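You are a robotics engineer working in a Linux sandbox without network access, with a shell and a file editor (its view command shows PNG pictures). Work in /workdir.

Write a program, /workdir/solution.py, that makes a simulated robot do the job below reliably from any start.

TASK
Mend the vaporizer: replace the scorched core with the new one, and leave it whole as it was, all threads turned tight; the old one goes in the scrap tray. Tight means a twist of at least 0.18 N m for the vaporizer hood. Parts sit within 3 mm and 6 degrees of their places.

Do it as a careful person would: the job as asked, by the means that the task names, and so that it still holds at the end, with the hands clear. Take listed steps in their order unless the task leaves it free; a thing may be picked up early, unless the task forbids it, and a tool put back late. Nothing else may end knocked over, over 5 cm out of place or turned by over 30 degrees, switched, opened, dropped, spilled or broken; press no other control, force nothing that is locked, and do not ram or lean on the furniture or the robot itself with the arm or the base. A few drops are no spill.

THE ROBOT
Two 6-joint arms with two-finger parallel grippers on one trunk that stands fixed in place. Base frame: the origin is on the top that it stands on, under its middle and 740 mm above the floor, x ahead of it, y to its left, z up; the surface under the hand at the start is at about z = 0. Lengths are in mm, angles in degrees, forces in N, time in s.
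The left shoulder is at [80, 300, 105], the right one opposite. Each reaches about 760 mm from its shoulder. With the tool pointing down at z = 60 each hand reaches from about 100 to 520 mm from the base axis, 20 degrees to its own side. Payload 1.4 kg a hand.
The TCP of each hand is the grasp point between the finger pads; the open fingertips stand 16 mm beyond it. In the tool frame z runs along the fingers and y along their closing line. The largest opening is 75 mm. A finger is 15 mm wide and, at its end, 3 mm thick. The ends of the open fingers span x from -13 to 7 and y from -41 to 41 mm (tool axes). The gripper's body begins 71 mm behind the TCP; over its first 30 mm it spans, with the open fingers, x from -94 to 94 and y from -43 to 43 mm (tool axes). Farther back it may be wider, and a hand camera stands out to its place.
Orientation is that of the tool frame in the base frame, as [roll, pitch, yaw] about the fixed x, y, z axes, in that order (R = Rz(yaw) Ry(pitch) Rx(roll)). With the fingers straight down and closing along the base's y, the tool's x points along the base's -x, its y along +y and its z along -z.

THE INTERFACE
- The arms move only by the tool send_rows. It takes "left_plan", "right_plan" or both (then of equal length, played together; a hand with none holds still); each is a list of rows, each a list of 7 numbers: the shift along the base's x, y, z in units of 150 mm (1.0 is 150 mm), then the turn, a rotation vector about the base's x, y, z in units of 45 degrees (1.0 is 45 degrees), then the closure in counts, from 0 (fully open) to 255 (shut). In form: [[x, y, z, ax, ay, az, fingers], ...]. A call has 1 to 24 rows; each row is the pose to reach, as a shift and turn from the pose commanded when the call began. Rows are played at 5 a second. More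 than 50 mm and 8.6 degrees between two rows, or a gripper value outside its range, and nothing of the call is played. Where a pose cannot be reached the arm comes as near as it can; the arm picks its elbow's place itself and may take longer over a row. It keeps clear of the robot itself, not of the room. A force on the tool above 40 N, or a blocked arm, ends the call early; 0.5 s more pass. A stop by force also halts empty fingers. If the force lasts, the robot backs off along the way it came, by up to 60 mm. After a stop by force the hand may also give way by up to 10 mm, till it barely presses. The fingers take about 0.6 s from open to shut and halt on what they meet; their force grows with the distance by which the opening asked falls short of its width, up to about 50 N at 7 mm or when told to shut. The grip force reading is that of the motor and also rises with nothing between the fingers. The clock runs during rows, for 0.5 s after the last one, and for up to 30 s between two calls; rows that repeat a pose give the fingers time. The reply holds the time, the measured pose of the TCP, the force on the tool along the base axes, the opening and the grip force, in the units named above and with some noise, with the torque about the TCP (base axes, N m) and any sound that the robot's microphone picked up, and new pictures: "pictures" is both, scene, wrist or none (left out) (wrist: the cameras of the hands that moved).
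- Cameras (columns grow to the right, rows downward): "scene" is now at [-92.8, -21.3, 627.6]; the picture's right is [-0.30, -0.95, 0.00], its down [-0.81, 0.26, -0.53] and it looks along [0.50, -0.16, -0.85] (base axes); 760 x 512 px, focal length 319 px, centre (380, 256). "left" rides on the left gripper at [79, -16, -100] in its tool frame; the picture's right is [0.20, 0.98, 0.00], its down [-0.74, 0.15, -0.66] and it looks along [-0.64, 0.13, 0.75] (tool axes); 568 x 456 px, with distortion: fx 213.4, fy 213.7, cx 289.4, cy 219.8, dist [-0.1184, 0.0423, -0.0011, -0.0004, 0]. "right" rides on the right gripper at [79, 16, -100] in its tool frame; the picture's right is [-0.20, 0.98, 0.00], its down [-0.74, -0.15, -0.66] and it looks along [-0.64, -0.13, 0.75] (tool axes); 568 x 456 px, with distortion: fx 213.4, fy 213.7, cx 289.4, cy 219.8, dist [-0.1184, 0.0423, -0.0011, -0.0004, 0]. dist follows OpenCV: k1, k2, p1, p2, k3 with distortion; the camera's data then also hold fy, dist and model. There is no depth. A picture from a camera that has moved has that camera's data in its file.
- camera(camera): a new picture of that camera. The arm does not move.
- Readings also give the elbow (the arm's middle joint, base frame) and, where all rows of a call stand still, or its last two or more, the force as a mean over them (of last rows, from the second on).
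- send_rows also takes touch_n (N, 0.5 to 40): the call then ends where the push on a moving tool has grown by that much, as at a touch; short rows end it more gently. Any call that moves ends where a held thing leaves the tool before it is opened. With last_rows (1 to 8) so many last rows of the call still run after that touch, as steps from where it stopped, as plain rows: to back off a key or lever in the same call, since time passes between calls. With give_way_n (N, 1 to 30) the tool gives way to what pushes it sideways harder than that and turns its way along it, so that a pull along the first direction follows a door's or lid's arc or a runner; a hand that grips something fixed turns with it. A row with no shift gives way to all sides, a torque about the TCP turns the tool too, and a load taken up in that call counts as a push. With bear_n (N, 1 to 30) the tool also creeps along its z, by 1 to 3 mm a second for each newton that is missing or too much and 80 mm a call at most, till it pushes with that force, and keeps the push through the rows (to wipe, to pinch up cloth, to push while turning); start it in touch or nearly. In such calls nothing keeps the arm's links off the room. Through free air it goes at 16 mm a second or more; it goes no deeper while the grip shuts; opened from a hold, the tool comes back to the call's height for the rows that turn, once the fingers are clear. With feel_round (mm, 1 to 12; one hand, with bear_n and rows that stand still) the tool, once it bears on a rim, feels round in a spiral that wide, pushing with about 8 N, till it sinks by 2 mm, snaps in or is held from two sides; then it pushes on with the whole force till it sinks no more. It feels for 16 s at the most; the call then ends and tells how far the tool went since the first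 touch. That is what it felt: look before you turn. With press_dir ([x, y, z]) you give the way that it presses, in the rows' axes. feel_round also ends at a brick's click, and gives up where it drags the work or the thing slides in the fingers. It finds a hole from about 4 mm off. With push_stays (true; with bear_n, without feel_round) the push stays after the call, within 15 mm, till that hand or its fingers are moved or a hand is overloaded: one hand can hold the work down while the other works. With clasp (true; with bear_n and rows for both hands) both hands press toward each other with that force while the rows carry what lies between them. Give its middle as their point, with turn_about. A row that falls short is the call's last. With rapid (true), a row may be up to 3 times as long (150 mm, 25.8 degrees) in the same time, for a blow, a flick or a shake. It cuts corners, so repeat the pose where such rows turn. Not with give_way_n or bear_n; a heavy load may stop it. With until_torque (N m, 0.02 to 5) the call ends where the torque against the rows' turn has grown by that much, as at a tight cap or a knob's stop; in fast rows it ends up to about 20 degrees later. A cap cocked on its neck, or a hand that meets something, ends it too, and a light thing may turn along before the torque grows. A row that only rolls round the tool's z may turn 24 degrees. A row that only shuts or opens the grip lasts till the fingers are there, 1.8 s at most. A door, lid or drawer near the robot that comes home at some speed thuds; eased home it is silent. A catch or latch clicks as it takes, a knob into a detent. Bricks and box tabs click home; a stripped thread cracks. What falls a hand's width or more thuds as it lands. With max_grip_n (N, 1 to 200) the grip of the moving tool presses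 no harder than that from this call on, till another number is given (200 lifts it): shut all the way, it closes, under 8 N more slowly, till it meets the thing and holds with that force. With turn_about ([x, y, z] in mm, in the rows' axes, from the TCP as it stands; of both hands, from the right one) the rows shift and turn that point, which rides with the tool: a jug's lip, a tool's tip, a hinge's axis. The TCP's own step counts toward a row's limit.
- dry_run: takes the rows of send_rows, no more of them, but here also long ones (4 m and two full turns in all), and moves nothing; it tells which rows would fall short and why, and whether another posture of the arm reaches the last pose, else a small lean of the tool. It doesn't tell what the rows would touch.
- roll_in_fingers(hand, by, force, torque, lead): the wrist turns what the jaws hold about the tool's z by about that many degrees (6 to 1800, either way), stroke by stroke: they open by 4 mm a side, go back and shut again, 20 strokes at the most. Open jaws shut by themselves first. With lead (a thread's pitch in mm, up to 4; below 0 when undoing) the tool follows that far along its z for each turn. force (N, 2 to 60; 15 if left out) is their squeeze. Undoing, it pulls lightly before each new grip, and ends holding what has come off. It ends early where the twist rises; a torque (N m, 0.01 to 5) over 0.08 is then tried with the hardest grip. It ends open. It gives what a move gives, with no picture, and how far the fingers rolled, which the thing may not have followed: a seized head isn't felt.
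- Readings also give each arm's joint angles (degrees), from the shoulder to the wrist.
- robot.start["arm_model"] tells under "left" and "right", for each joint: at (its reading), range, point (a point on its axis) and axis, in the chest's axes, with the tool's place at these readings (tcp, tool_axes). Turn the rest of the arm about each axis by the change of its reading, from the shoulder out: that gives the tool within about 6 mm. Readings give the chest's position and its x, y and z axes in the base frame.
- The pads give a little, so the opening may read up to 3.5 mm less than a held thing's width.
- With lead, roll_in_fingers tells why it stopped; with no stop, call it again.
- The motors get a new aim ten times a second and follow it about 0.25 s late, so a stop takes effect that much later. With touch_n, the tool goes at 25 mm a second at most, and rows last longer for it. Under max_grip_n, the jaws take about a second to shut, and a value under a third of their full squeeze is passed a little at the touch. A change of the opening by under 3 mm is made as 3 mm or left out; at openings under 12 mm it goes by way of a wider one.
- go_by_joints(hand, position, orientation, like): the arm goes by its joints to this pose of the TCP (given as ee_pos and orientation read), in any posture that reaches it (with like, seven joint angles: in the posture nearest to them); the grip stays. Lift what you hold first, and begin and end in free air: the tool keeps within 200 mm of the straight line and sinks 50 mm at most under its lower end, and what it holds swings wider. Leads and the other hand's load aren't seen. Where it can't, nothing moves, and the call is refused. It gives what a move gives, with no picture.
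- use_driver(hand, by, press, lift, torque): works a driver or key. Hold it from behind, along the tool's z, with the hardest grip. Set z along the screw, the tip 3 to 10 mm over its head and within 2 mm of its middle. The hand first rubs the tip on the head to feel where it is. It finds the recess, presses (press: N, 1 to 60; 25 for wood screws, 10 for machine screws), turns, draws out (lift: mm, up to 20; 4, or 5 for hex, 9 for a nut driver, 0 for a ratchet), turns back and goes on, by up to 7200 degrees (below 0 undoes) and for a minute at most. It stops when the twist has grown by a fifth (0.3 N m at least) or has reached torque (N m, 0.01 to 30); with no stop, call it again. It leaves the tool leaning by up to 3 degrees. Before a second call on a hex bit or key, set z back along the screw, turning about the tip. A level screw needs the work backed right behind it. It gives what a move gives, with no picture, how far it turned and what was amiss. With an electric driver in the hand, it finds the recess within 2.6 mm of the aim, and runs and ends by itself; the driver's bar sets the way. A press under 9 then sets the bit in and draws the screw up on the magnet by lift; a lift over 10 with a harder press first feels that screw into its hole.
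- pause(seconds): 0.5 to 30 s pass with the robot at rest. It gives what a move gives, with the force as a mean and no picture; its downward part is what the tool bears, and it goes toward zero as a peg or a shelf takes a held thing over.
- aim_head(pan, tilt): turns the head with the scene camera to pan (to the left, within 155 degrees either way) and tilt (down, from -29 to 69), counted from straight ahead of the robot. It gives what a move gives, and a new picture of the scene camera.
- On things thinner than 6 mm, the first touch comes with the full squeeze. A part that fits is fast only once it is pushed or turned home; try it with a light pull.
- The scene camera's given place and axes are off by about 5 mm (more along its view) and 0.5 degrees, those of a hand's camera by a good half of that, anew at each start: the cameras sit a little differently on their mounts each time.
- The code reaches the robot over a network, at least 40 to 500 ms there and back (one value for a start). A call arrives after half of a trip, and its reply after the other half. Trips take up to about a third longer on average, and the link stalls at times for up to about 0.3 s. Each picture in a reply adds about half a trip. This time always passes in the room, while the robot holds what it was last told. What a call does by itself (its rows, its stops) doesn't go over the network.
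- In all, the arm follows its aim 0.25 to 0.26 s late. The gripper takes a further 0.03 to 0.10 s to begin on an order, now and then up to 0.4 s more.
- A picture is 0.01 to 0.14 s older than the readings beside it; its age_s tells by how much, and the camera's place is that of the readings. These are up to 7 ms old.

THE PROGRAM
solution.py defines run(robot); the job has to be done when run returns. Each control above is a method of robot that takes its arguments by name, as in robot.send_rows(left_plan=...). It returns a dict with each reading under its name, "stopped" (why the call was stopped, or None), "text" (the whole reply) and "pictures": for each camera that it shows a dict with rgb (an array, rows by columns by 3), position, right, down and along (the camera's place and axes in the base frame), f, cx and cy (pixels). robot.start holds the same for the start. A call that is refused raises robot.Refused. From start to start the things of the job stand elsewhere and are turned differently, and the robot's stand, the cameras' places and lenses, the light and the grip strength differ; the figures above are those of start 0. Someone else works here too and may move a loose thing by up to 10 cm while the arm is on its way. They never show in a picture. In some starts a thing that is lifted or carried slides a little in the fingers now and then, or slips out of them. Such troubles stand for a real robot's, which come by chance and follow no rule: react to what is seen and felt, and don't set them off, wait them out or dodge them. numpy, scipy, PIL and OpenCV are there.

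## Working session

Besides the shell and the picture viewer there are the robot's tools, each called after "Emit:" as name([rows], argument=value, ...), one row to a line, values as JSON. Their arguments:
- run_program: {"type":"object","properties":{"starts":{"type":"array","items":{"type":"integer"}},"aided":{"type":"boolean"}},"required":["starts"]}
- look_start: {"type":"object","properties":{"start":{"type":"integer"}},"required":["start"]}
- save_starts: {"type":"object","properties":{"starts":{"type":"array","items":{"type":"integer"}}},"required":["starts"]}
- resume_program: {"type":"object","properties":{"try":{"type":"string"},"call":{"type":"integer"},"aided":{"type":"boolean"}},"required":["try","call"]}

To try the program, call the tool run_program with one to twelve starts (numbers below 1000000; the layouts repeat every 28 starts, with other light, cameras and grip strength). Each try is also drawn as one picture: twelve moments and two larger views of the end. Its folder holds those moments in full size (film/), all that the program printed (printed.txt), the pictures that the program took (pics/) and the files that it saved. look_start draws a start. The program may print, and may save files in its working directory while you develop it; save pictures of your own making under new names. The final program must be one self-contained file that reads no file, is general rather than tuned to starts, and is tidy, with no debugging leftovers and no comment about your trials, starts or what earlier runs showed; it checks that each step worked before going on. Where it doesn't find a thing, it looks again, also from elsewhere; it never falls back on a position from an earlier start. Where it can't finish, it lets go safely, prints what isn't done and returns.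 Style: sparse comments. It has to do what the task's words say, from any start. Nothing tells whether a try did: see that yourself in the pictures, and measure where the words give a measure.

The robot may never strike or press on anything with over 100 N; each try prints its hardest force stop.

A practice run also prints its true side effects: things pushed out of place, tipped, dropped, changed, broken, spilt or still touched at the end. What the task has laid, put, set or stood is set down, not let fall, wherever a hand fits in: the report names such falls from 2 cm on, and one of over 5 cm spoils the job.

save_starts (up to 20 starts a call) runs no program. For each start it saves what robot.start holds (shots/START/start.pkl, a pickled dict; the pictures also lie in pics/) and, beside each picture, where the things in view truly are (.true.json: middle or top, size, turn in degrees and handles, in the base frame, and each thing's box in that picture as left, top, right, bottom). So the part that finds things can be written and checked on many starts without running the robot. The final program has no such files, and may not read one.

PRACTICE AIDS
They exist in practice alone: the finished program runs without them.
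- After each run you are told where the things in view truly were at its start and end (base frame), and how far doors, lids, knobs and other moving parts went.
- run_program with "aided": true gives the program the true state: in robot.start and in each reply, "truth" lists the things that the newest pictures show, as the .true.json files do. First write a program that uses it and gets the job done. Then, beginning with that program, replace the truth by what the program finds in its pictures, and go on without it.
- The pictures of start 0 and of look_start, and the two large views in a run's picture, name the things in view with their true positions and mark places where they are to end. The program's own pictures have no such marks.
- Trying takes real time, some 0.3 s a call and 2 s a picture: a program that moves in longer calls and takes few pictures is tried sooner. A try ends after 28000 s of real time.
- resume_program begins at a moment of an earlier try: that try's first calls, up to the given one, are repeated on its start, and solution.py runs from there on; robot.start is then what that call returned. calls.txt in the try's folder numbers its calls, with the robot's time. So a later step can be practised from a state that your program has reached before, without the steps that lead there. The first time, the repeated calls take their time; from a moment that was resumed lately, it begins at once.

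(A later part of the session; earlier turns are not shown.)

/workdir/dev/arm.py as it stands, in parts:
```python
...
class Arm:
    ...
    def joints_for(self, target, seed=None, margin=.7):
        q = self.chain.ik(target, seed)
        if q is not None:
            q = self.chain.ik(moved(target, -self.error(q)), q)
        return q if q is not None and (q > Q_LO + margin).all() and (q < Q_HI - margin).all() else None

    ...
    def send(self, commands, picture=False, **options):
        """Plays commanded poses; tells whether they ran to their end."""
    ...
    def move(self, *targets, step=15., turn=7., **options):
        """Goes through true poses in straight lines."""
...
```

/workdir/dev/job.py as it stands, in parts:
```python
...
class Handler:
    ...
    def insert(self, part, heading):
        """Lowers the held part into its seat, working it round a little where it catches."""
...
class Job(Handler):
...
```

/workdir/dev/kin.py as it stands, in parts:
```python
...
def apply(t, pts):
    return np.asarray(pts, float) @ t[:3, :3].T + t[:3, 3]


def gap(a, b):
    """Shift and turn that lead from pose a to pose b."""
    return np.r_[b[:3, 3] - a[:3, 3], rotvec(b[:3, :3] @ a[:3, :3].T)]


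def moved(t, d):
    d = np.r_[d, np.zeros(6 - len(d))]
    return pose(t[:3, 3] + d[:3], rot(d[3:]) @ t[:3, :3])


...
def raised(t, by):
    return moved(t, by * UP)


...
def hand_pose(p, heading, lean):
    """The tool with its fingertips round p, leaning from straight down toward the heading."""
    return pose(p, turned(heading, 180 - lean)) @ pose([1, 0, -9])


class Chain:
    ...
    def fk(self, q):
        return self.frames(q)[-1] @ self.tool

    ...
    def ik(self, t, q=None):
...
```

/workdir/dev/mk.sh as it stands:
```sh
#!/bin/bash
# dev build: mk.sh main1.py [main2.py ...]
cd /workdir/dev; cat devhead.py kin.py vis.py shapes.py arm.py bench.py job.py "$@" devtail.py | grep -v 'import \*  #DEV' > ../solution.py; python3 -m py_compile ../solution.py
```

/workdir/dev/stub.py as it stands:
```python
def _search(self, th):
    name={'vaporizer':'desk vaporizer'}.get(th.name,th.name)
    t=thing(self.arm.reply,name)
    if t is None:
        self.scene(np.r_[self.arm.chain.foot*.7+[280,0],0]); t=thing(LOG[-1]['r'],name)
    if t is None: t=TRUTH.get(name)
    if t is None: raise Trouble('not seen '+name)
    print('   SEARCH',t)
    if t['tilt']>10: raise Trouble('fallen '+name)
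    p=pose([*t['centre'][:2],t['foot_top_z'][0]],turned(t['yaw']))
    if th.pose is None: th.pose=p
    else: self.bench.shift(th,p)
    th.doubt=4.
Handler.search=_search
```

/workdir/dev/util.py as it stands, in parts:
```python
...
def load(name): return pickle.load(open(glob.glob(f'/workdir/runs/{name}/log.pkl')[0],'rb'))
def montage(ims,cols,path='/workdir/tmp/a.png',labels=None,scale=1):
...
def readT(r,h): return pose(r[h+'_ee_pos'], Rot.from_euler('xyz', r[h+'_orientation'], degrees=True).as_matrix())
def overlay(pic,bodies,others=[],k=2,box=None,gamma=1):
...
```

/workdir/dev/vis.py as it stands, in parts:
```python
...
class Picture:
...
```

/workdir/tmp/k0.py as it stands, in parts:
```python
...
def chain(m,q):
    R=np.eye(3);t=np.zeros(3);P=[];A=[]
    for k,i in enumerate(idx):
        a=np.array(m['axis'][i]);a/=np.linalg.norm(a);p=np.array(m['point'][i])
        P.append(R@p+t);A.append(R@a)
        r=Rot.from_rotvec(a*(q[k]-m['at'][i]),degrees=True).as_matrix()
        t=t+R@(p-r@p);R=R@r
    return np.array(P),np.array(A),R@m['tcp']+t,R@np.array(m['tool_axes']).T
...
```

```bash
cd /workdir; cut -c1-170 runs/014_start8/out.txt
```

```text
1  [ 278.3 -133.4  103.8] lag [ 1.3  0.   1.1 -0.1] F [0.8, 1.1, 0.6] Mz -0.03 w 35.1 47.4
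2  [ 278. -133.  132.] lag [0. 0. 0. 0.] F [-0.6, 0.5, -1.5] Mz 0.02 w 27.6 2.7 stopped in row 7 (right hand): the held thing left the tool; the commanded pose is now the
stop stopped in row 7 (right hand): the held thing left the tool; the commanded pose is now the measured one
3  [ 278.4 -132.5  131.2] lag [ 0.6  0.7 -0.5 -0.2] F [1.9, 0.9, 0.8] Mz -0.01 w 27.6 3.4
      T seal ring [281.0, -133.0, 117.0] -93.0 2 [111.0, 123.0]
      T scorched core [281.0, -132.0, 85.0] -99.0 0 [64.0, 105.0]
4  [ 279.8 -130.8  133.1] lag [-1.7  0.6  0.5 -0.3] F [-0.8, -1.5, -2.1] Mz -0.04 w 27.6 2.6
5  [ 279.7 -130.7  133.1] lag [-1.8  0.7  0.5 -0.3] F [-0.8, -0.5, -0.4] Mz -0.03 w 27.6 3.2
      T seal ring [282.0, -130.0, 119.0] -93.0 2 [113.0, 125.0]
      T scorched core [281.0, -132.0, 85.0] -99.0 0 [64.0, 105.0]
6  [ 278.3 -132.3  124.3] lag [-0.4  2.1 -1.3 -0. ] F [0.9, 0.9, 0.4] Mz -0.02 w 27.6 2.9
7  [ 277.2 -133.8  124.7] lag [-1.9  1.3 -3.7  0.2] F [0.2, -0.3, -1.7] Mz -0.05 w 27.6 3.2
8  [ 278.3 -132.4  126.5] lag [-2.1 -0.6 -4.  -0.1] F [-0.4, -0.8, -1.2] Mz -0.05 w 27.6 3.2
9  [ 279.1 -132.6  124.2] lag [ 0.1  3.5 -0.8  0.1] F [0.3, 1.2, 0.3] Mz -0.01 w 27.6 3.1
10  [ 279.1 -132.6  124.2] lag [ 0.1  3.5 -0.8  0.1] F [1.2, 0.9, 0.8] Mz -0.03 w 27.6 3.2
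      T seal ring [282.0, -133.0, 110.0] -93.0 2 [105.0, 116.0]
      T scorched core [281.0, -132.0, 85.0] -99.0 0 [64.0, 105.0]
11  [ 279.6 -133.7  124.2] lag [ 0.6  2.4 -0.8 -0. ] F [-0.1, 0.8, 1.0] Mz 0.01 w 32.7 0.1
      T seal ring [285.0, -135.0, 103.0] -98.0 43 [82.0, 124.0]
12  [ 279.4 -132.6  115. ] lag [1.9 0.2 2.2 0.2] F [0.3, 0.8, 0.4] Mz 0.0 w 32.7 0.2
      T seal ring [284.0, -134.0, 103.0] -97.0 40 [83.0, 123.0]
13  [ 279.5 -132.5  114.6] lag [1.7 0.7 1.8 0.3] F [0.5, 0.3, 0.9] Mz 0.0 w 37.8 0.0
      T seal ring [284.0, -134.0, 103.0] -97.0 40 [83.0, 123.0]
14  [ 279.5 -132.4  114.5] lag [1.6 0.9 1.7 0.3] F [0.4, 0.1, 0.4] Mz 0.02 w 47.7 0.0
      T seal ring [284.0, -134.0, 103.0] -97.0 40 [83.0, 123.0]
      T scorched core [281.0, -132.0, 85.0] -99.0 0 [64.0, 105.0]
15  [ 278.8 -133.5  133.1] lag [ 0.1 -0.9 -4.4  0.1] F [-0.5, -0.7, -1.2] Mz 0.02 w 47.7 0.1
16  [ 278.8 -133.5  133.1] lag [ 0.3 -1.  -4.4  0.1] F [-0.2, 0.2, -0.6] Mz 0.0 w 29.7 0.0
17  [ 278.5 -132.8  114.9] lag [ 1.4 -0.7  8.6 -0. ] F [1.6, 1.0, 7.2] Mz 0.02 w 29.7 0.0
      T seal ring [285.0, -135.0, 103.0] -98.0 40 [83.0, 123.0]
18  [ 278.6 -133.4  118. ] lag [-0.7 -0.7 -1.6 -0.2] F [-1.0, -1.2, -0.6] Mz -0.04 w 29.7 0.1
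19  [ 278.8 -133.7  117.9] lag [-0.5 -1.  -1.7 -0.2] F [-1.2, -1.8, -0.6] Mz 0.06 w 47.7 0.0
20  [ 278.7 -132.6  104. ] lag [1.3 0.1 0.3 0.1] F [-0.2, 1.0, 0.8] Mz 0.0 w 47.7 0.1
21  [ 279.5 -135.5  104.1] lag [ 2.4 -3.2  0.4  0.2] F [0.4, -0.4, 0.1] Mz -0.03 w 32.7 30.2
22  [ 279.5 -134.1  130.3] lag [ 1.  -1.7 -5.2  0.2] F [0.7, -0.8, -1.7] Mz 0.05 w 32.7 30.1
      T seal ring [284.0, -134.0, 131.0] -106.0 39 [111.0, 152.0]
      T scorched core [281.0, -130.0, 111.0] -95.0 2 [90.0, 132.0]
23  [ 280.6 -132.4  126.7] lag [ 0.9  0.5  1.5 -0.3] F [0.5, 1.7, 0.5] Mz -0.06 w 32.7 29.2
24  [ 279.9 -133.2  126. ] lag [ 0.1  0.8  0.8 -0.1] F [0.0, 1.2, -0.8] Mz 0.0 w 32.7 29.3
25  [ 279.9 -133.2  126. ] lag [ 0.1  0.8  0.8 -0.1] F [0.1, 0.1, -0.1] Mz -0.02 w 32.7 29.8
      T seal ring [284.0, -132.0, 127.0] -106.0 40 [107.0, 148.0]
      T scorched core [281.0, -128.0, 107.0] -94.0 2 [86.0, 128.0]
26  [ 279.9 -133.   126. ] lag [ 0.1  0.9  0.8 -0.1] F [-0.2, 0.6, 0.3] Mz 0.01 w 33.9 0.2
      T seal ring [306.0, -145.0, 77.0] -135.0 90 [51.0, 103.0]
27  [ 278.9 -134.   112.6] lag [-1.5 -0.2  1.9 -0.2] F [-0.3, 0.8, 0.9] Mz -0.04 w 33.9 0.0
      T seal ring [306.0, -145.0, 77.0] -135.0 90 [51.0, 103.0]
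28  [ 279.4 -133.5  111.9] lag [-1.1  0.5  1.2 -0.1] F [0.7, 0.8, 0.8] Mz 0.01 w 37.8 0.0
      T seal ring [306.0, -145.0, 77.0] -135.0 90 [51.0, 103.0]
29  [ 279.5 -133.5  111.9] lag [-1.   0.5  1.2 -0.1] F [0.5, 0.7, 1.3] Mz -0.01 w 47.7 0.1
      T seal ring [306.0, -145.0, 77.0] -135.0 90 [51.0, 103.0]
      T scorched core [281.0, -132.0, 85.0] -105.0 0 [64.0, 105.0]
30  [ 279.  -133.   105.3] lag [0.4 1.2 1.7 0.4] F [1.2, 0.5, 1.1] Mz 0.04 w 47.7 0.1
31  [ 278.6 -132.6  105.6] lag [ 0.7  0.7  2.6 -0.2] F [-0.3, 0.3, 0.4] Mz 0.0 w 47.7 0.1
32  [ 278.5 -133.1  104.4] lag [ 0.9  0.7  2.2 -0.2] F [0.5, 2.1, 2.3] Mz -0.03 w 47.7 0.0
33  [ 277.9 -133.8  104.1] lag [ 0.5 -0.2  1.9  0.1] F [0.2, 1.9, 1.8] Mz -0.05 w 27.6 0.1
34  [ 277.5 -133.2  130.6] lag [-1.7 -0.6 -2.2  0.2] F [-1.2, -0.3, -0.7] Mz 0.01 w 27.6 0.0
      T seal ring [305.0, -146.0, 76.0] -134.0 90 [50.0, 102.0]
      T scorched core [281.0, -132.0, 85.0] -105.0 0 [64.0, 105.0]
35  [ 279.  -132.1  126.6] lag [ 0.3 -0.2  3.9 -0.1] F [0.9, 0.4, 0.6] Mz -0.03 w 27.6 0.2
36  [ 277.6 -132.   124.8] lag [0.  0.2 2.  0.1] F [0.1, 0.1, -0.1] Mz 0.03 w 27.6 0.1
37  [ 278.8 -131.2  126.4] lag [-0.6 -1.3 -1.1 -0.4] F [-1.9, -1.1, -1.0] Mz 0.03 w 27.6 0.1
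38  [ 278.8 -131.2  126.4] lag [-0.6 -1.3 -1.1 -0.4] F [-0.8, -0.6, -1.3] Mz 0.0 w 27.6 0.0
      T seal ring [305.0, -146.0, 76.0] -134.0 90 [50.0, 102.0]
      T scorched core [281.0, -132.0, 85.0] -105.0 0 [64.0, 105.0]
39  [ 279.2 -130.9  126.8] lag [-0.1 -1.1 -0.7 -0.3] F [-1.2, -0.6, -0.7] Mz -0.03 w 32.7 0.0
      T seal ring [305.0, -146.0, 76.0] -134.0 90 [50.0, 102.0]
40  [ 278.5 -131.4  114. ] lag [ 0.7 -0.1  0.3  0.2] F [1.7, 0.1, 0.4] Mz 0.02 w 32.7 0.0
      T seal ring [305.0, -146.0, 76.0] -134.0 90 [50.0, 102.0]
41  [ 278.1 -132.1  112.2] lag [ 0.3 -0.8 -1.5  0.2] F [0.9, -0.1, 0.9] Mz 0.0 w 37.8 0.1
      T seal ring [305.0, -146.0, 76.0] -134.0 90 [50.0, 102.0]
42  [ 277.9 -131.9  112.2] lag [ 0.5 -1.1 -1.5  0.1] F [1.5, 0.5, 0.2] Mz 0.0 w 47.7 0.0
      T seal ring [305.0, -146.0, 76.0] -134.0 90 [50.0, 102.0]
      T scorched core [281.0, -132.0, 85.0] -105.0 0 [64.0, 105.0]
43  [ 279.6 -133.2  105.2] lag [ 1.1  1.   1.6 -0.1] F [2.1, 1.1, 2.0] Mz -0.01 w 47.7 0.0
44  [ 279.4 -132.9  104.2] lag [ 2.1 -0.2  1.6  0.3] F [0.7, 0.9, 1.2] Mz 0.03 w 47.7 0.0
45  [ 277.9 -134.3  104.7] lag [3.5 0.3 1.2 0.3] F [1.4, 0.8, 2.2] Mz 0.0 w 47.7 0.1
46  [ 279.4 -132.7  104.5] lag [-1.4 -3.7  0.5  0. ] F [-0.2, 0.6, 0.9] Mz 0.02 w 47.7 0.0
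47  [ 279.2 -132.5  104.7] lag [-1.5 -3.7  0.7  0.1] F [-1.3, -0.6, -0.9] Mz -0.01 w 27.6 0.0
48  [ 277.7 -133.7  129.9] lag [-0.4 -2.  -5.7 -0.1] F [0.6, 0.7, -0.2] Mz -0.08 w 27.6 0.0
      T seal ring [305.0, -146.0, 76.0] -133.0 90 [50.0, 102.0]
      T scorched core [281.0, -132.0, 85.0] -105.0 0 [64.0, 105.0]
49  [ 277.4 -133.6  124.8] lag [ 1.8  0.3 -0.9  0.2] F [1.0, -0.1, 0.0] Mz 0.02 w 27.6 0.1
50  [ 276.1 -134.   124.8] lag [ 1.6  0.4 -2.3  0.1] F [1.1, 0.7, -0.2] Mz 0.02 w 27.6 0.1
51  [ 276.1 -134.   124.8] lag [ 1.6  0.4 -2.3  0.1] F [1.2, 0.0, 0.6] Mz 0.05 w 27.6 0.0
      T seal ring [305.0, -146.0, 76.0] -133.0 90 [50.0, 102.0]
      T scorched core [281.0, -132.0, 85.0] -105.0 0 [64.0, 105.0]
52  [ 276.3 -133.9  114.8] lag [ 0.1  0.9  1.1 -0.1] F [0.2, 1.6, 0.3] Mz -0.03 w 27.6 0.0
      T seal ring [305.0, -146.0, 76.0] -133.0 90 [50.0, 102.0]
53  [ 276.  -134.1  113.8] lag [-0.2  0.7  0.1 -0.1] F [0.5, 0.7, 0.0] Mz -0.01 w 37.8 0.0
      T seal ring [305.0, -146.0, 76.0] -133.0 90 [50.0, 102.0]
54  [ 276.6 -133.6  112.9] lag [ 0.5  1.1 -0.8 -0.2] F [1.1, 0.0, 0.9] Mz -0.02 w 47.7 0.1
      T seal ring [305.0, -146.0, 76.0] -133.0 90 [50.0, 102.0]
      T scorched core [281.0, -132.0, 85.0] -105.0 0 [64.0, 105.0]
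55  [ 278.1 -132.2  105.6] lag [-0.1  1.5  4.9 -0.1] F [-0.6, 0.8, 2.0] Mz 0.0 w 47.7 0.1
56  [ 278.7 -132.5  105. ] lag [-0.1  2.   4.1 -0. ] F [0.0, 0.3, 1.7] Mz -0.04 w 47.7 0.1
57  [ 279.4 -133.9  104.7] lag [ 0.8  1.5  1.8 -0.1] F [1.0, 0.1, 0.6] Mz 0.01 w 47.7 0.1
58  [ 278.9 -133.3  105.2] lag [ 2.2 -0.4  2.3  0.2] F [0.4, -0.2, 2.0] Mz 0.02 w 47.7 0.1
59  [ 278.7 -133.3  105.4] lag [ 2.  -0.4  2.5  0.1] F [1.7, 0.2, 0.6] Mz 0.01 w 27.6 0.1
60  [ 277.1 -133.2  130.8] lag [-1.2 -1.3 -3.8 -0.3] F [-0.2, 0.5, -0.8] Mz -0.01 w 27.6 0.1
      T seal ring [305.0, -146.0, 76.0] -133.0 90 [50.0, 102.0]
      T scorched core [281.0, -132.0, 85.0] -105.0 0 [64.0, 105.0]
```

```bash
cd /workdir
cat > tmp/fr.py <<'EOF'
import sys;sys.path.insert(0,'/workdir/dev')
from util import *
s,L=load('014_start8')
ims=[];lab=[]
for i in (10,11,14,17,22,29):
    r=L[i-1]['r'];p=Picture(r['pictures']['right']);T=readT(r,'right')
    ims.append(overlay(p,[],k=3,box=(apply(T,[0,0,25]),70)));lab.append(i)
montage(ims,3,labels=lab)
EOF
python3 tmp/fr.py; head -c 1500 runs/014_start8/calls.txt
```

```text
1 4.4 s send_rows
2 7.3 s send_rows
3 11.2 s send_rows
4 12.7 s aim_head
5 15.6 s send_rows
6 18.7 s send_rows
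7 20.0 s send_rows
8 21.2 s send_rows
9 22.6 s send_rows
10 25.9 s send_rows
11 27.6 s send_rows
12 32.9 s send_rows
13 34.2 s send_rows
14 39.5 s send_rows
15 41.0 s send_rows
16 46.2 s send_rows
17 48.0 s send_rows
18 53.2 s send_rows
19 55.2 s send_rows
20 60.4 s send_rows
21 62.2 s send_rows
22 67.4 s send_rows
23 69.8 s send_rows
24 75.1 s send_rows
25 76.5 s send_rows
26 81.7 s send_rows
27 83.6 s send_rows
28 88.8 s send_rows
29 90.6 s send_rows
30 95.8 s send_rows
31 97.8 s send_rows
32 103.0 s send_rows
33 104.4 s send_rows
34 109.6 s send_rows
35 111.5 s send_rows
36 116.8 s send_rows
37 118.2 s send_rows
38 123.4 s send_rows
39 125.8 s send_rows
40 131.0 s send_rows
41 132.6 s send_rows
42 133.6 s send_rows
43 135.0 s send_rows
44 140.2 s send_rows
45 142.3 s send_rows
46 147.6 s send_rows
47 149.2 s send_rows
48 152.3 s send_rows
49 156.2 s send_rows
50 160.8 s send_rows
51 162.5 s send_rows
52 164.5 s send_rows
53 165.9 s send_rows
54 167.2 s send_rows
55 169.4 s send_rows
56 170.6 s send_rows
57 174.0 s send_rows
58 176.1 s send_rows
59 177.7 s send_rows
60 179.1 s send_rows
61 181.1 s send_rows
62 182.6 s send_rows
63 188.3 s send_rows
64 189.1 s send_rows
65 190.8 s send_rows
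66 192.8 s send_rows
67 193.8 s send_rows
68 195.1 s send_rows
69 197.1 s send_rows
70 197.9 s send_rows
71 203.5 s send_rows
72 205.3 s send_rows
73 206.7 s send_rows
74 207.9 s
```

View /workdir/tmp/a.png

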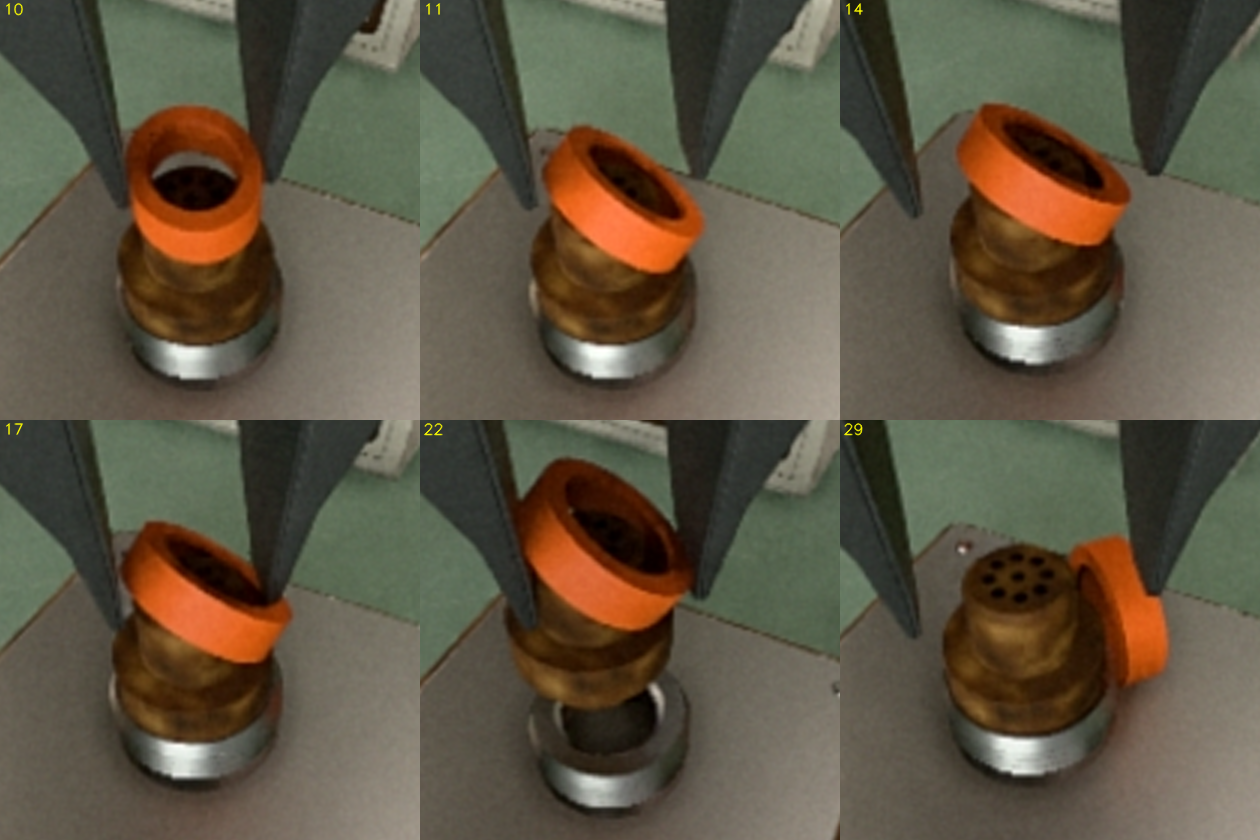

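```bash
cd /workdir/dev; cat > x9.py <<'EOF'
def run(robot):
    j=Job(robot);JOB.append(j);a=j.arm
    rng=np.random.default_rng(1)
    P=np.array([300,-300,120.])
    top=hand_pose(P,0,10)
    a.move(top,step=25)
    sg=np.array([1,1,1,1,1,1.])
    q1=a.joints_for(raised(top,-10));q0=a.joints_for(top);print(q0,q1-q0)
    sg[1:4]=np.sign(q1-q0)[1:4]
    for k in range(36):
        back,n,m=[(1.5,1,1),(1.5,3,5),(3,2,2)][k%3]
        TAG[0]=f'{back},{n}'
        t=moved(top,rng.uniform(-2,2,3));q=a.joints_for(t)
        a.send([a.chain.fk(q-sg*back*s) for s in (1,1,1,*np.linspace(1,0,n+1)[1:],0)])
        TAG[0]=f'down{m}'
        a.send([a.chain.fk(a.joints_for(raised(t,-10*s))) for s in (*np.linspace(0,1,m+1)[1:],1)])
    for k in range(24):
        TAG[0]=f'dither{k%2}'
        t=moved(top,rng.uniform(-2,2,3));q=a.joints_for(t)
        a.send([a.chain.fk(q-sg*s) for s in [(2,-1.7,1.4,-1.2,1,-.8,.7,-.6,.5,-.4,0),(1,1,-.8,-.8,.65,.65,-.5,-.5,.4,.4,-.3,-.3,0)][k%2]])
EOF
./mk.sh stub.py x9.py
```

```text
(no output)
```

Emit:
run_program(starts=[2,10,16], aided=true)

```text
start 2: the program ran to its end; ended at 199 s after 97 calls; force stops 0; side effects: none; picture: runs/015_start2/film.png
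truly, at the start (base frame, mm): desk vaporizer middle [403.0, 181.0, 38.0], turned -105.0 degrees; new core middle [259.0, 128.0, 20.0], turned -161.0 degrees; mouthpiece middle [403.0, 181.0, 173.0], turned -105.0 degrees; vaporizer hood middle [403.0, 181.0, 110.0], turned -105.0 degrees; scrap tray inside top [348.0, -134.0, 4.0], turned -134.0 degrees; scrap tray middle [348.0, -134.0, 11.0], turned -134.0 degrees; leaflet middle [614.0, 415.0, 133.0], turned -86.0 degrees; vape box middle [670.0, -340.0, 11.0], turned -56.0 degrees; tissue box middle [670.0, -130.0, 63.0], turned -71.0 degrees
truly, at the end (base frame, mm): desk vaporizer middle [403.0, 181.0, 38.0], turned -105.0 degrees; new core middle [259.0, 128.0, 20.0], turned -161.0 degrees; mouthpiece middle [403.0, 181.0, 173.0], turned -105.0 degrees; vaporizer hood middle [403.0, 181.0, 110.0], turned -105.0 degrees; scrap tray inside top [348.0, -134.0, 4.0], turned -134.0 degrees; scrap tray middle [348.0, -134.0, 11.0], turned -134.0 degrees; leaflet middle [614.0, 415.0, 133.0], turned -86.0 degrees; vape box middle [670.0, -340.0, 11.0], turned -56.0 degrees; tissue box middle [670.0, -130.0, 63.0], turned -71.0 degrees
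cpu 1 97 dither1 [ 296.1 -299.7  127.3] lag [-1.4 -0.2 -0.5  0.1] F [0.6, -0.6, -0.3] Mz 0.01 w 74.9 0.1

start 10: the program ran to its end; ended at 204 s after 97 calls; force stops 0; side effects: none; picture: runs/015_start10/film.png
truly, at the start (base frame, mm): desk vaporizer middle [217.0, 198.0, 38.0], turned -86.0 degrees; new core middle [404.0, -52.0, 20.0], turned 82.0 degrees; mouthpiece middle [217.0, 198.0, 173.0], turned -86.0 degrees; vaporizer hood middle [217.0, 198.0, 110.0], turned -86.0 degrees; scrap tray inside top [439.0, -228.0, 4.0], turned -87.0 degrees; scrap tray middle [439.0, -228.0, 11.0], turned -87.0 degrees; leaflet middle [599.0, 279.0, 133.0], turned -87.0 degrees; vape box middle [670.0, -340.0, 11.0], turned -56.0 degrees; tissue box middle [670.0, -130.0, 63.0], turned -71.0 degrees
truly, at the end (base frame, mm): desk vaporizer middle [217.0, 198.0, 38.0], turned -86.0 degrees; new core middle [404.0, -52.0, 20.0], turned 82.0 degrees; mouthpiece middle [217.0, 198.0, 173.0], turned -86.0 degrees; vaporizer hood middle [217.0, 198.0, 110.0], turned -86.0 degrees; scrap tray inside top [439.0, -228.0, 4.0], turned -87.0 degrees; leaflet middle [599.0, 279.0, 133.0], turned -87.0 degrees; scrap tray middle [439.0, -228.0, 11.0], turned -87.0 degrees; vape box middle [670.0, -340.0, 11.0], turned -56.0 degrees; tissue box middle [670.0, -130.0, 63.0], turned -71.0 degrees
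cpu 1 97 dither1 [ 296.6 -299.4  127.5] lag [-0.8 -0.4 -0.3 -0.1] F [-0.3, -0.1, -0.4] Mz -0.03 w 75.0 0.1

start 16: the program ran to its end; ended at 188 s after 97 calls; force stops 0; side effects: none; picture: runs/015_start16/film.png
truly, at the start (base frame, mm): desk vaporizer middle [202.0, 192.0, 38.0], turned -75.0 degrees; new core middle [347.0, 213.0, 20.0], turned 20.0 degrees; mouthpiece middle [202.0, 192.0, 173.0], turned -75.0 degrees; vaporizer hood middle [202.0, 192.0, 110.0], turned -75.0 degrees; scrap tray inside top [211.0, -86.0, 4.0], turned -4.0 degrees; vape box middle [570.0, -240.0, 11.0], turned -56.0 degrees; leaflet middle [471.0, 573.0, 133.0], turned -78.0 degrees; scrap tray middle [211.0, -86.0, 11.0], turned -4.0 degrees; tissue box middle [570.0, -30.0, 63.0], turned -71.0 degrees; flower tin middle [570.0, -590.0, 23.0], turned -125.0 degrees
truly, at the end (base frame, mm): desk vaporizer middle [202.0, 192.0, 38.0], turned -75.0 degrees; new core middle [347.0, 213.0, 20.0], turned 20.0 degrees; mouthpiece middle [202.0, 192.0, 173.0], turned -75.0 degrees; vaporizer hood middle [202.0, 192.0, 110.0], turned -75.0 degrees; scrap tray inside top [211.0, -86.0, 4.0], turned -4.0 degrees; scrap tray middle [211.0, -86.0, 11.0], turned -4.0 degrees; leaflet middle [471.0, 573.0, 133.0], turned -78.0 degrees; vape box middle [570.0, -240.0, 11.0], turned -56.0 degrees; tissue box middle [570.0, -30.0, 63.0], turned -71.0 degrees; flower tin middle [570.0, -590.0, 23.0], turned -125.0 degrees
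cpu 1 97 dither1 [ 297.  -299.   127.9] lag [-0.4 -0.   0.1 -0.1] F [1.1, -0.7, 0.6] Mz -0.02 w 75.1 0.1
```

```bash
cd /workdir; cat > tmp/rep.py <<'EOF'
import sys;sys.path.insert(0,'/workdir/dev')
from util import *
ch=Chain('right')
for st in (2,10,16):
    s,L=load(f'015_start{st}');D={}
    for l in L[1:]:
        T=readT(l['r'],'right');q=ch.ik(T);qc=ch.ik(l['cmd'])
        D.setdefault(l['tag'],[]).append(np.r_[q-qc,gap(l['cmd'],T)[:3]])
    print(st)
    for k,v in D.items(): v=np.array(v);print(f'{k:8}',v.mean(0),'sd',v.std(0))
EOF
python3 tmp/rep.py; sed -n 2p runs/015_start2/out.txt
```

```text
2
1.5,1    [-0.2   0.36 -0.28  0.23 -0.24 -0.24  0.31 -0.34 -0.18] sd [0.12 0.19 0.21 0.13 0.1  0.16 0.58 0.48 0.63]
down1    [-0.16  0.3  -0.27  0.36 -0.21 -0.17 -0.3  -0.22  0.05] sd [0.09 0.11 0.19 0.14 0.08 0.15 0.52 0.39 0.6 ]
1.5,3    [-0.14  0.32 -0.29  0.34 -0.33 -0.31 -0.09  0.12  0.08] sd [0.06 0.14 0.2  0.15 0.09 0.14 0.59 0.26 0.59]
down5    [-0.13  0.25 -0.31  0.42 -0.28 -0.18 -0.4   0.14  0.41] sd [0.07 0.13 0.14 0.12 0.09 0.17 0.44 0.29 0.41]
3,2      [-0.26  0.36 -0.35  0.38 -0.36 -0.34 -0.03 -0.31  0.17] sd [0.1  0.18 0.17 0.11 0.1  0.15 0.52 0.45 0.5 ]
down2    [-0.16  0.27 -0.37  0.41 -0.32 -0.24 -0.1   0.07  0.6 ] sd [0.11 0.16 0.16 0.14 0.08 0.14 0.7  0.49 0.53]
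dither0  [ 0.09 -0.15  0.24  0.07  0.15  0.14 -1.37  0.03 -0.49] sd [0.13 0.07 0.07 0.1  0.16 0.2  0.59 0.3  0.24]
dither1  [ 0.12 -0.13  0.2   0.14  0.12  0.13 -1.48  0.27 -0.39] sd [0.12 0.16 0.17 0.12 0.09 0.22 0.51 0.47 0.4 ]
10
1.5,1    [-0.33  0.49 -0.39  0.34 -0.25 -0.24  0.4  -0.84 -0.16] sd [0.15 0.24 0.27 0.14 0.08 0.16 0.86 0.52 0.47]
down1    [-0.26  0.36 -0.35  0.46 -0.22 -0.17 -0.35 -0.59  0.14] sd [0.14 0.21 0.2  0.14 0.09 0.16 0.45 0.49 0.46]
1.5,3    [-0.33  0.42 -0.32  0.31 -0.31 -0.29  0.2  -0.69 -0.18] sd [0.12 0.2  0.21 0.12 0.11 0.12 0.6  0.48 0.47]
down5    [-0.2   0.23 -0.31  0.4  -0.25 -0.14 -0.35 -0.23  0.46] sd [0.11 0.19 0.23 0.12 0.13 0.12 0.67 0.35 0.68]
3,2      [-0.28  0.28 -0.32  0.4  -0.28 -0.25 -0.24 -0.55  0.34] sd [0.11 0.17 0.18 0.1  0.13 0.14 0.62 0.29 0.46]
down2    [-0.2   0.21 -0.29  0.41 -0.26 -0.21 -0.44 -0.25  0.5 ] sd [0.13 0.11 0.19 0.18 0.14 0.13 0.47 0.34 0.8 ]
dither0  [-0.01 -0.23  0.28 -0.03  0.07  0.08 -1.16 -0.16 -0.39] sd [0.12 0.1  0.08 0.09 0.14 0.14 0.36 0.36 0.28]
dither1  [ 0.02 -0.15  0.22  0.02  0.14  0.08 -1.06 -0.24 -0.42] sd [0.08 0.12 0.13 0.15 0.07 0.11 0.59 0.32 0.31]
16
1.5,1    [-0.3   0.31 -0.27  0.31 -0.3  -0.29 -0.04 -0.59  0.01] sd [0.13 0.17 0.18 0.09 0.12 0.14 0.66 0.38 0.31]
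down1    [-0.21  0.21 -0.28  0.5  -0.29 -0.23 -0.86 -0.22  0.42] sd [0.15 0.12 0.12 0.11 0.07 0.18 0.35 0.59 0.37]
1.5,3    [-0.33  0.34 -0.32  0.44 -0.4  -0.35 -0.38 -0.48  0.12] sd [0.14 0.15 0.13 0.09 0.1  0.24 0.57 0.51 0.24]
down5    [-0.24  0.27 -0.39  0.55 -0.4  -0.25 -0.61 -0.02  0.69] sd [0.13 0.18 0.18 0.13 0.08 0.18 0.53 0.51 0.47]
3,2      [-0.3   0.38 -0.38  0.41 -0.42 -0.31 -0.   -0.26  0.22] sd [0.09 0.12 0.16 0.16 0.1  0.11 0.42 0.33 0.49]
down2    [-0.19  0.23 -0.32  0.49 -0.39 -0.23 -0.64  0.16  0.53] sd [0.19 0.14 0.17 0.14 0.13 0.17 0.56 0.69 0.48]
dither0  [-0.08 -0.15  0.18  0.17  0.03  0.01 -1.54 -0.4  -0.21] sd [0.1  0.13 0.13 0.09 0.12 0.16 0.55 0.33 0.27]
dither1  [-0.06 -0.14  0.18  0.09  0.01  0.   -1.19 -0.28 -0.27] sd [0.11 0.11 0.12 0.14 0.11 0.17 0.76 0.36 0.34]
[ -0.16  -7.55 109.16  67.49  90.     0.  ] [ 0.   -0.01  2.28 -2.27  0.    0.  ]
```

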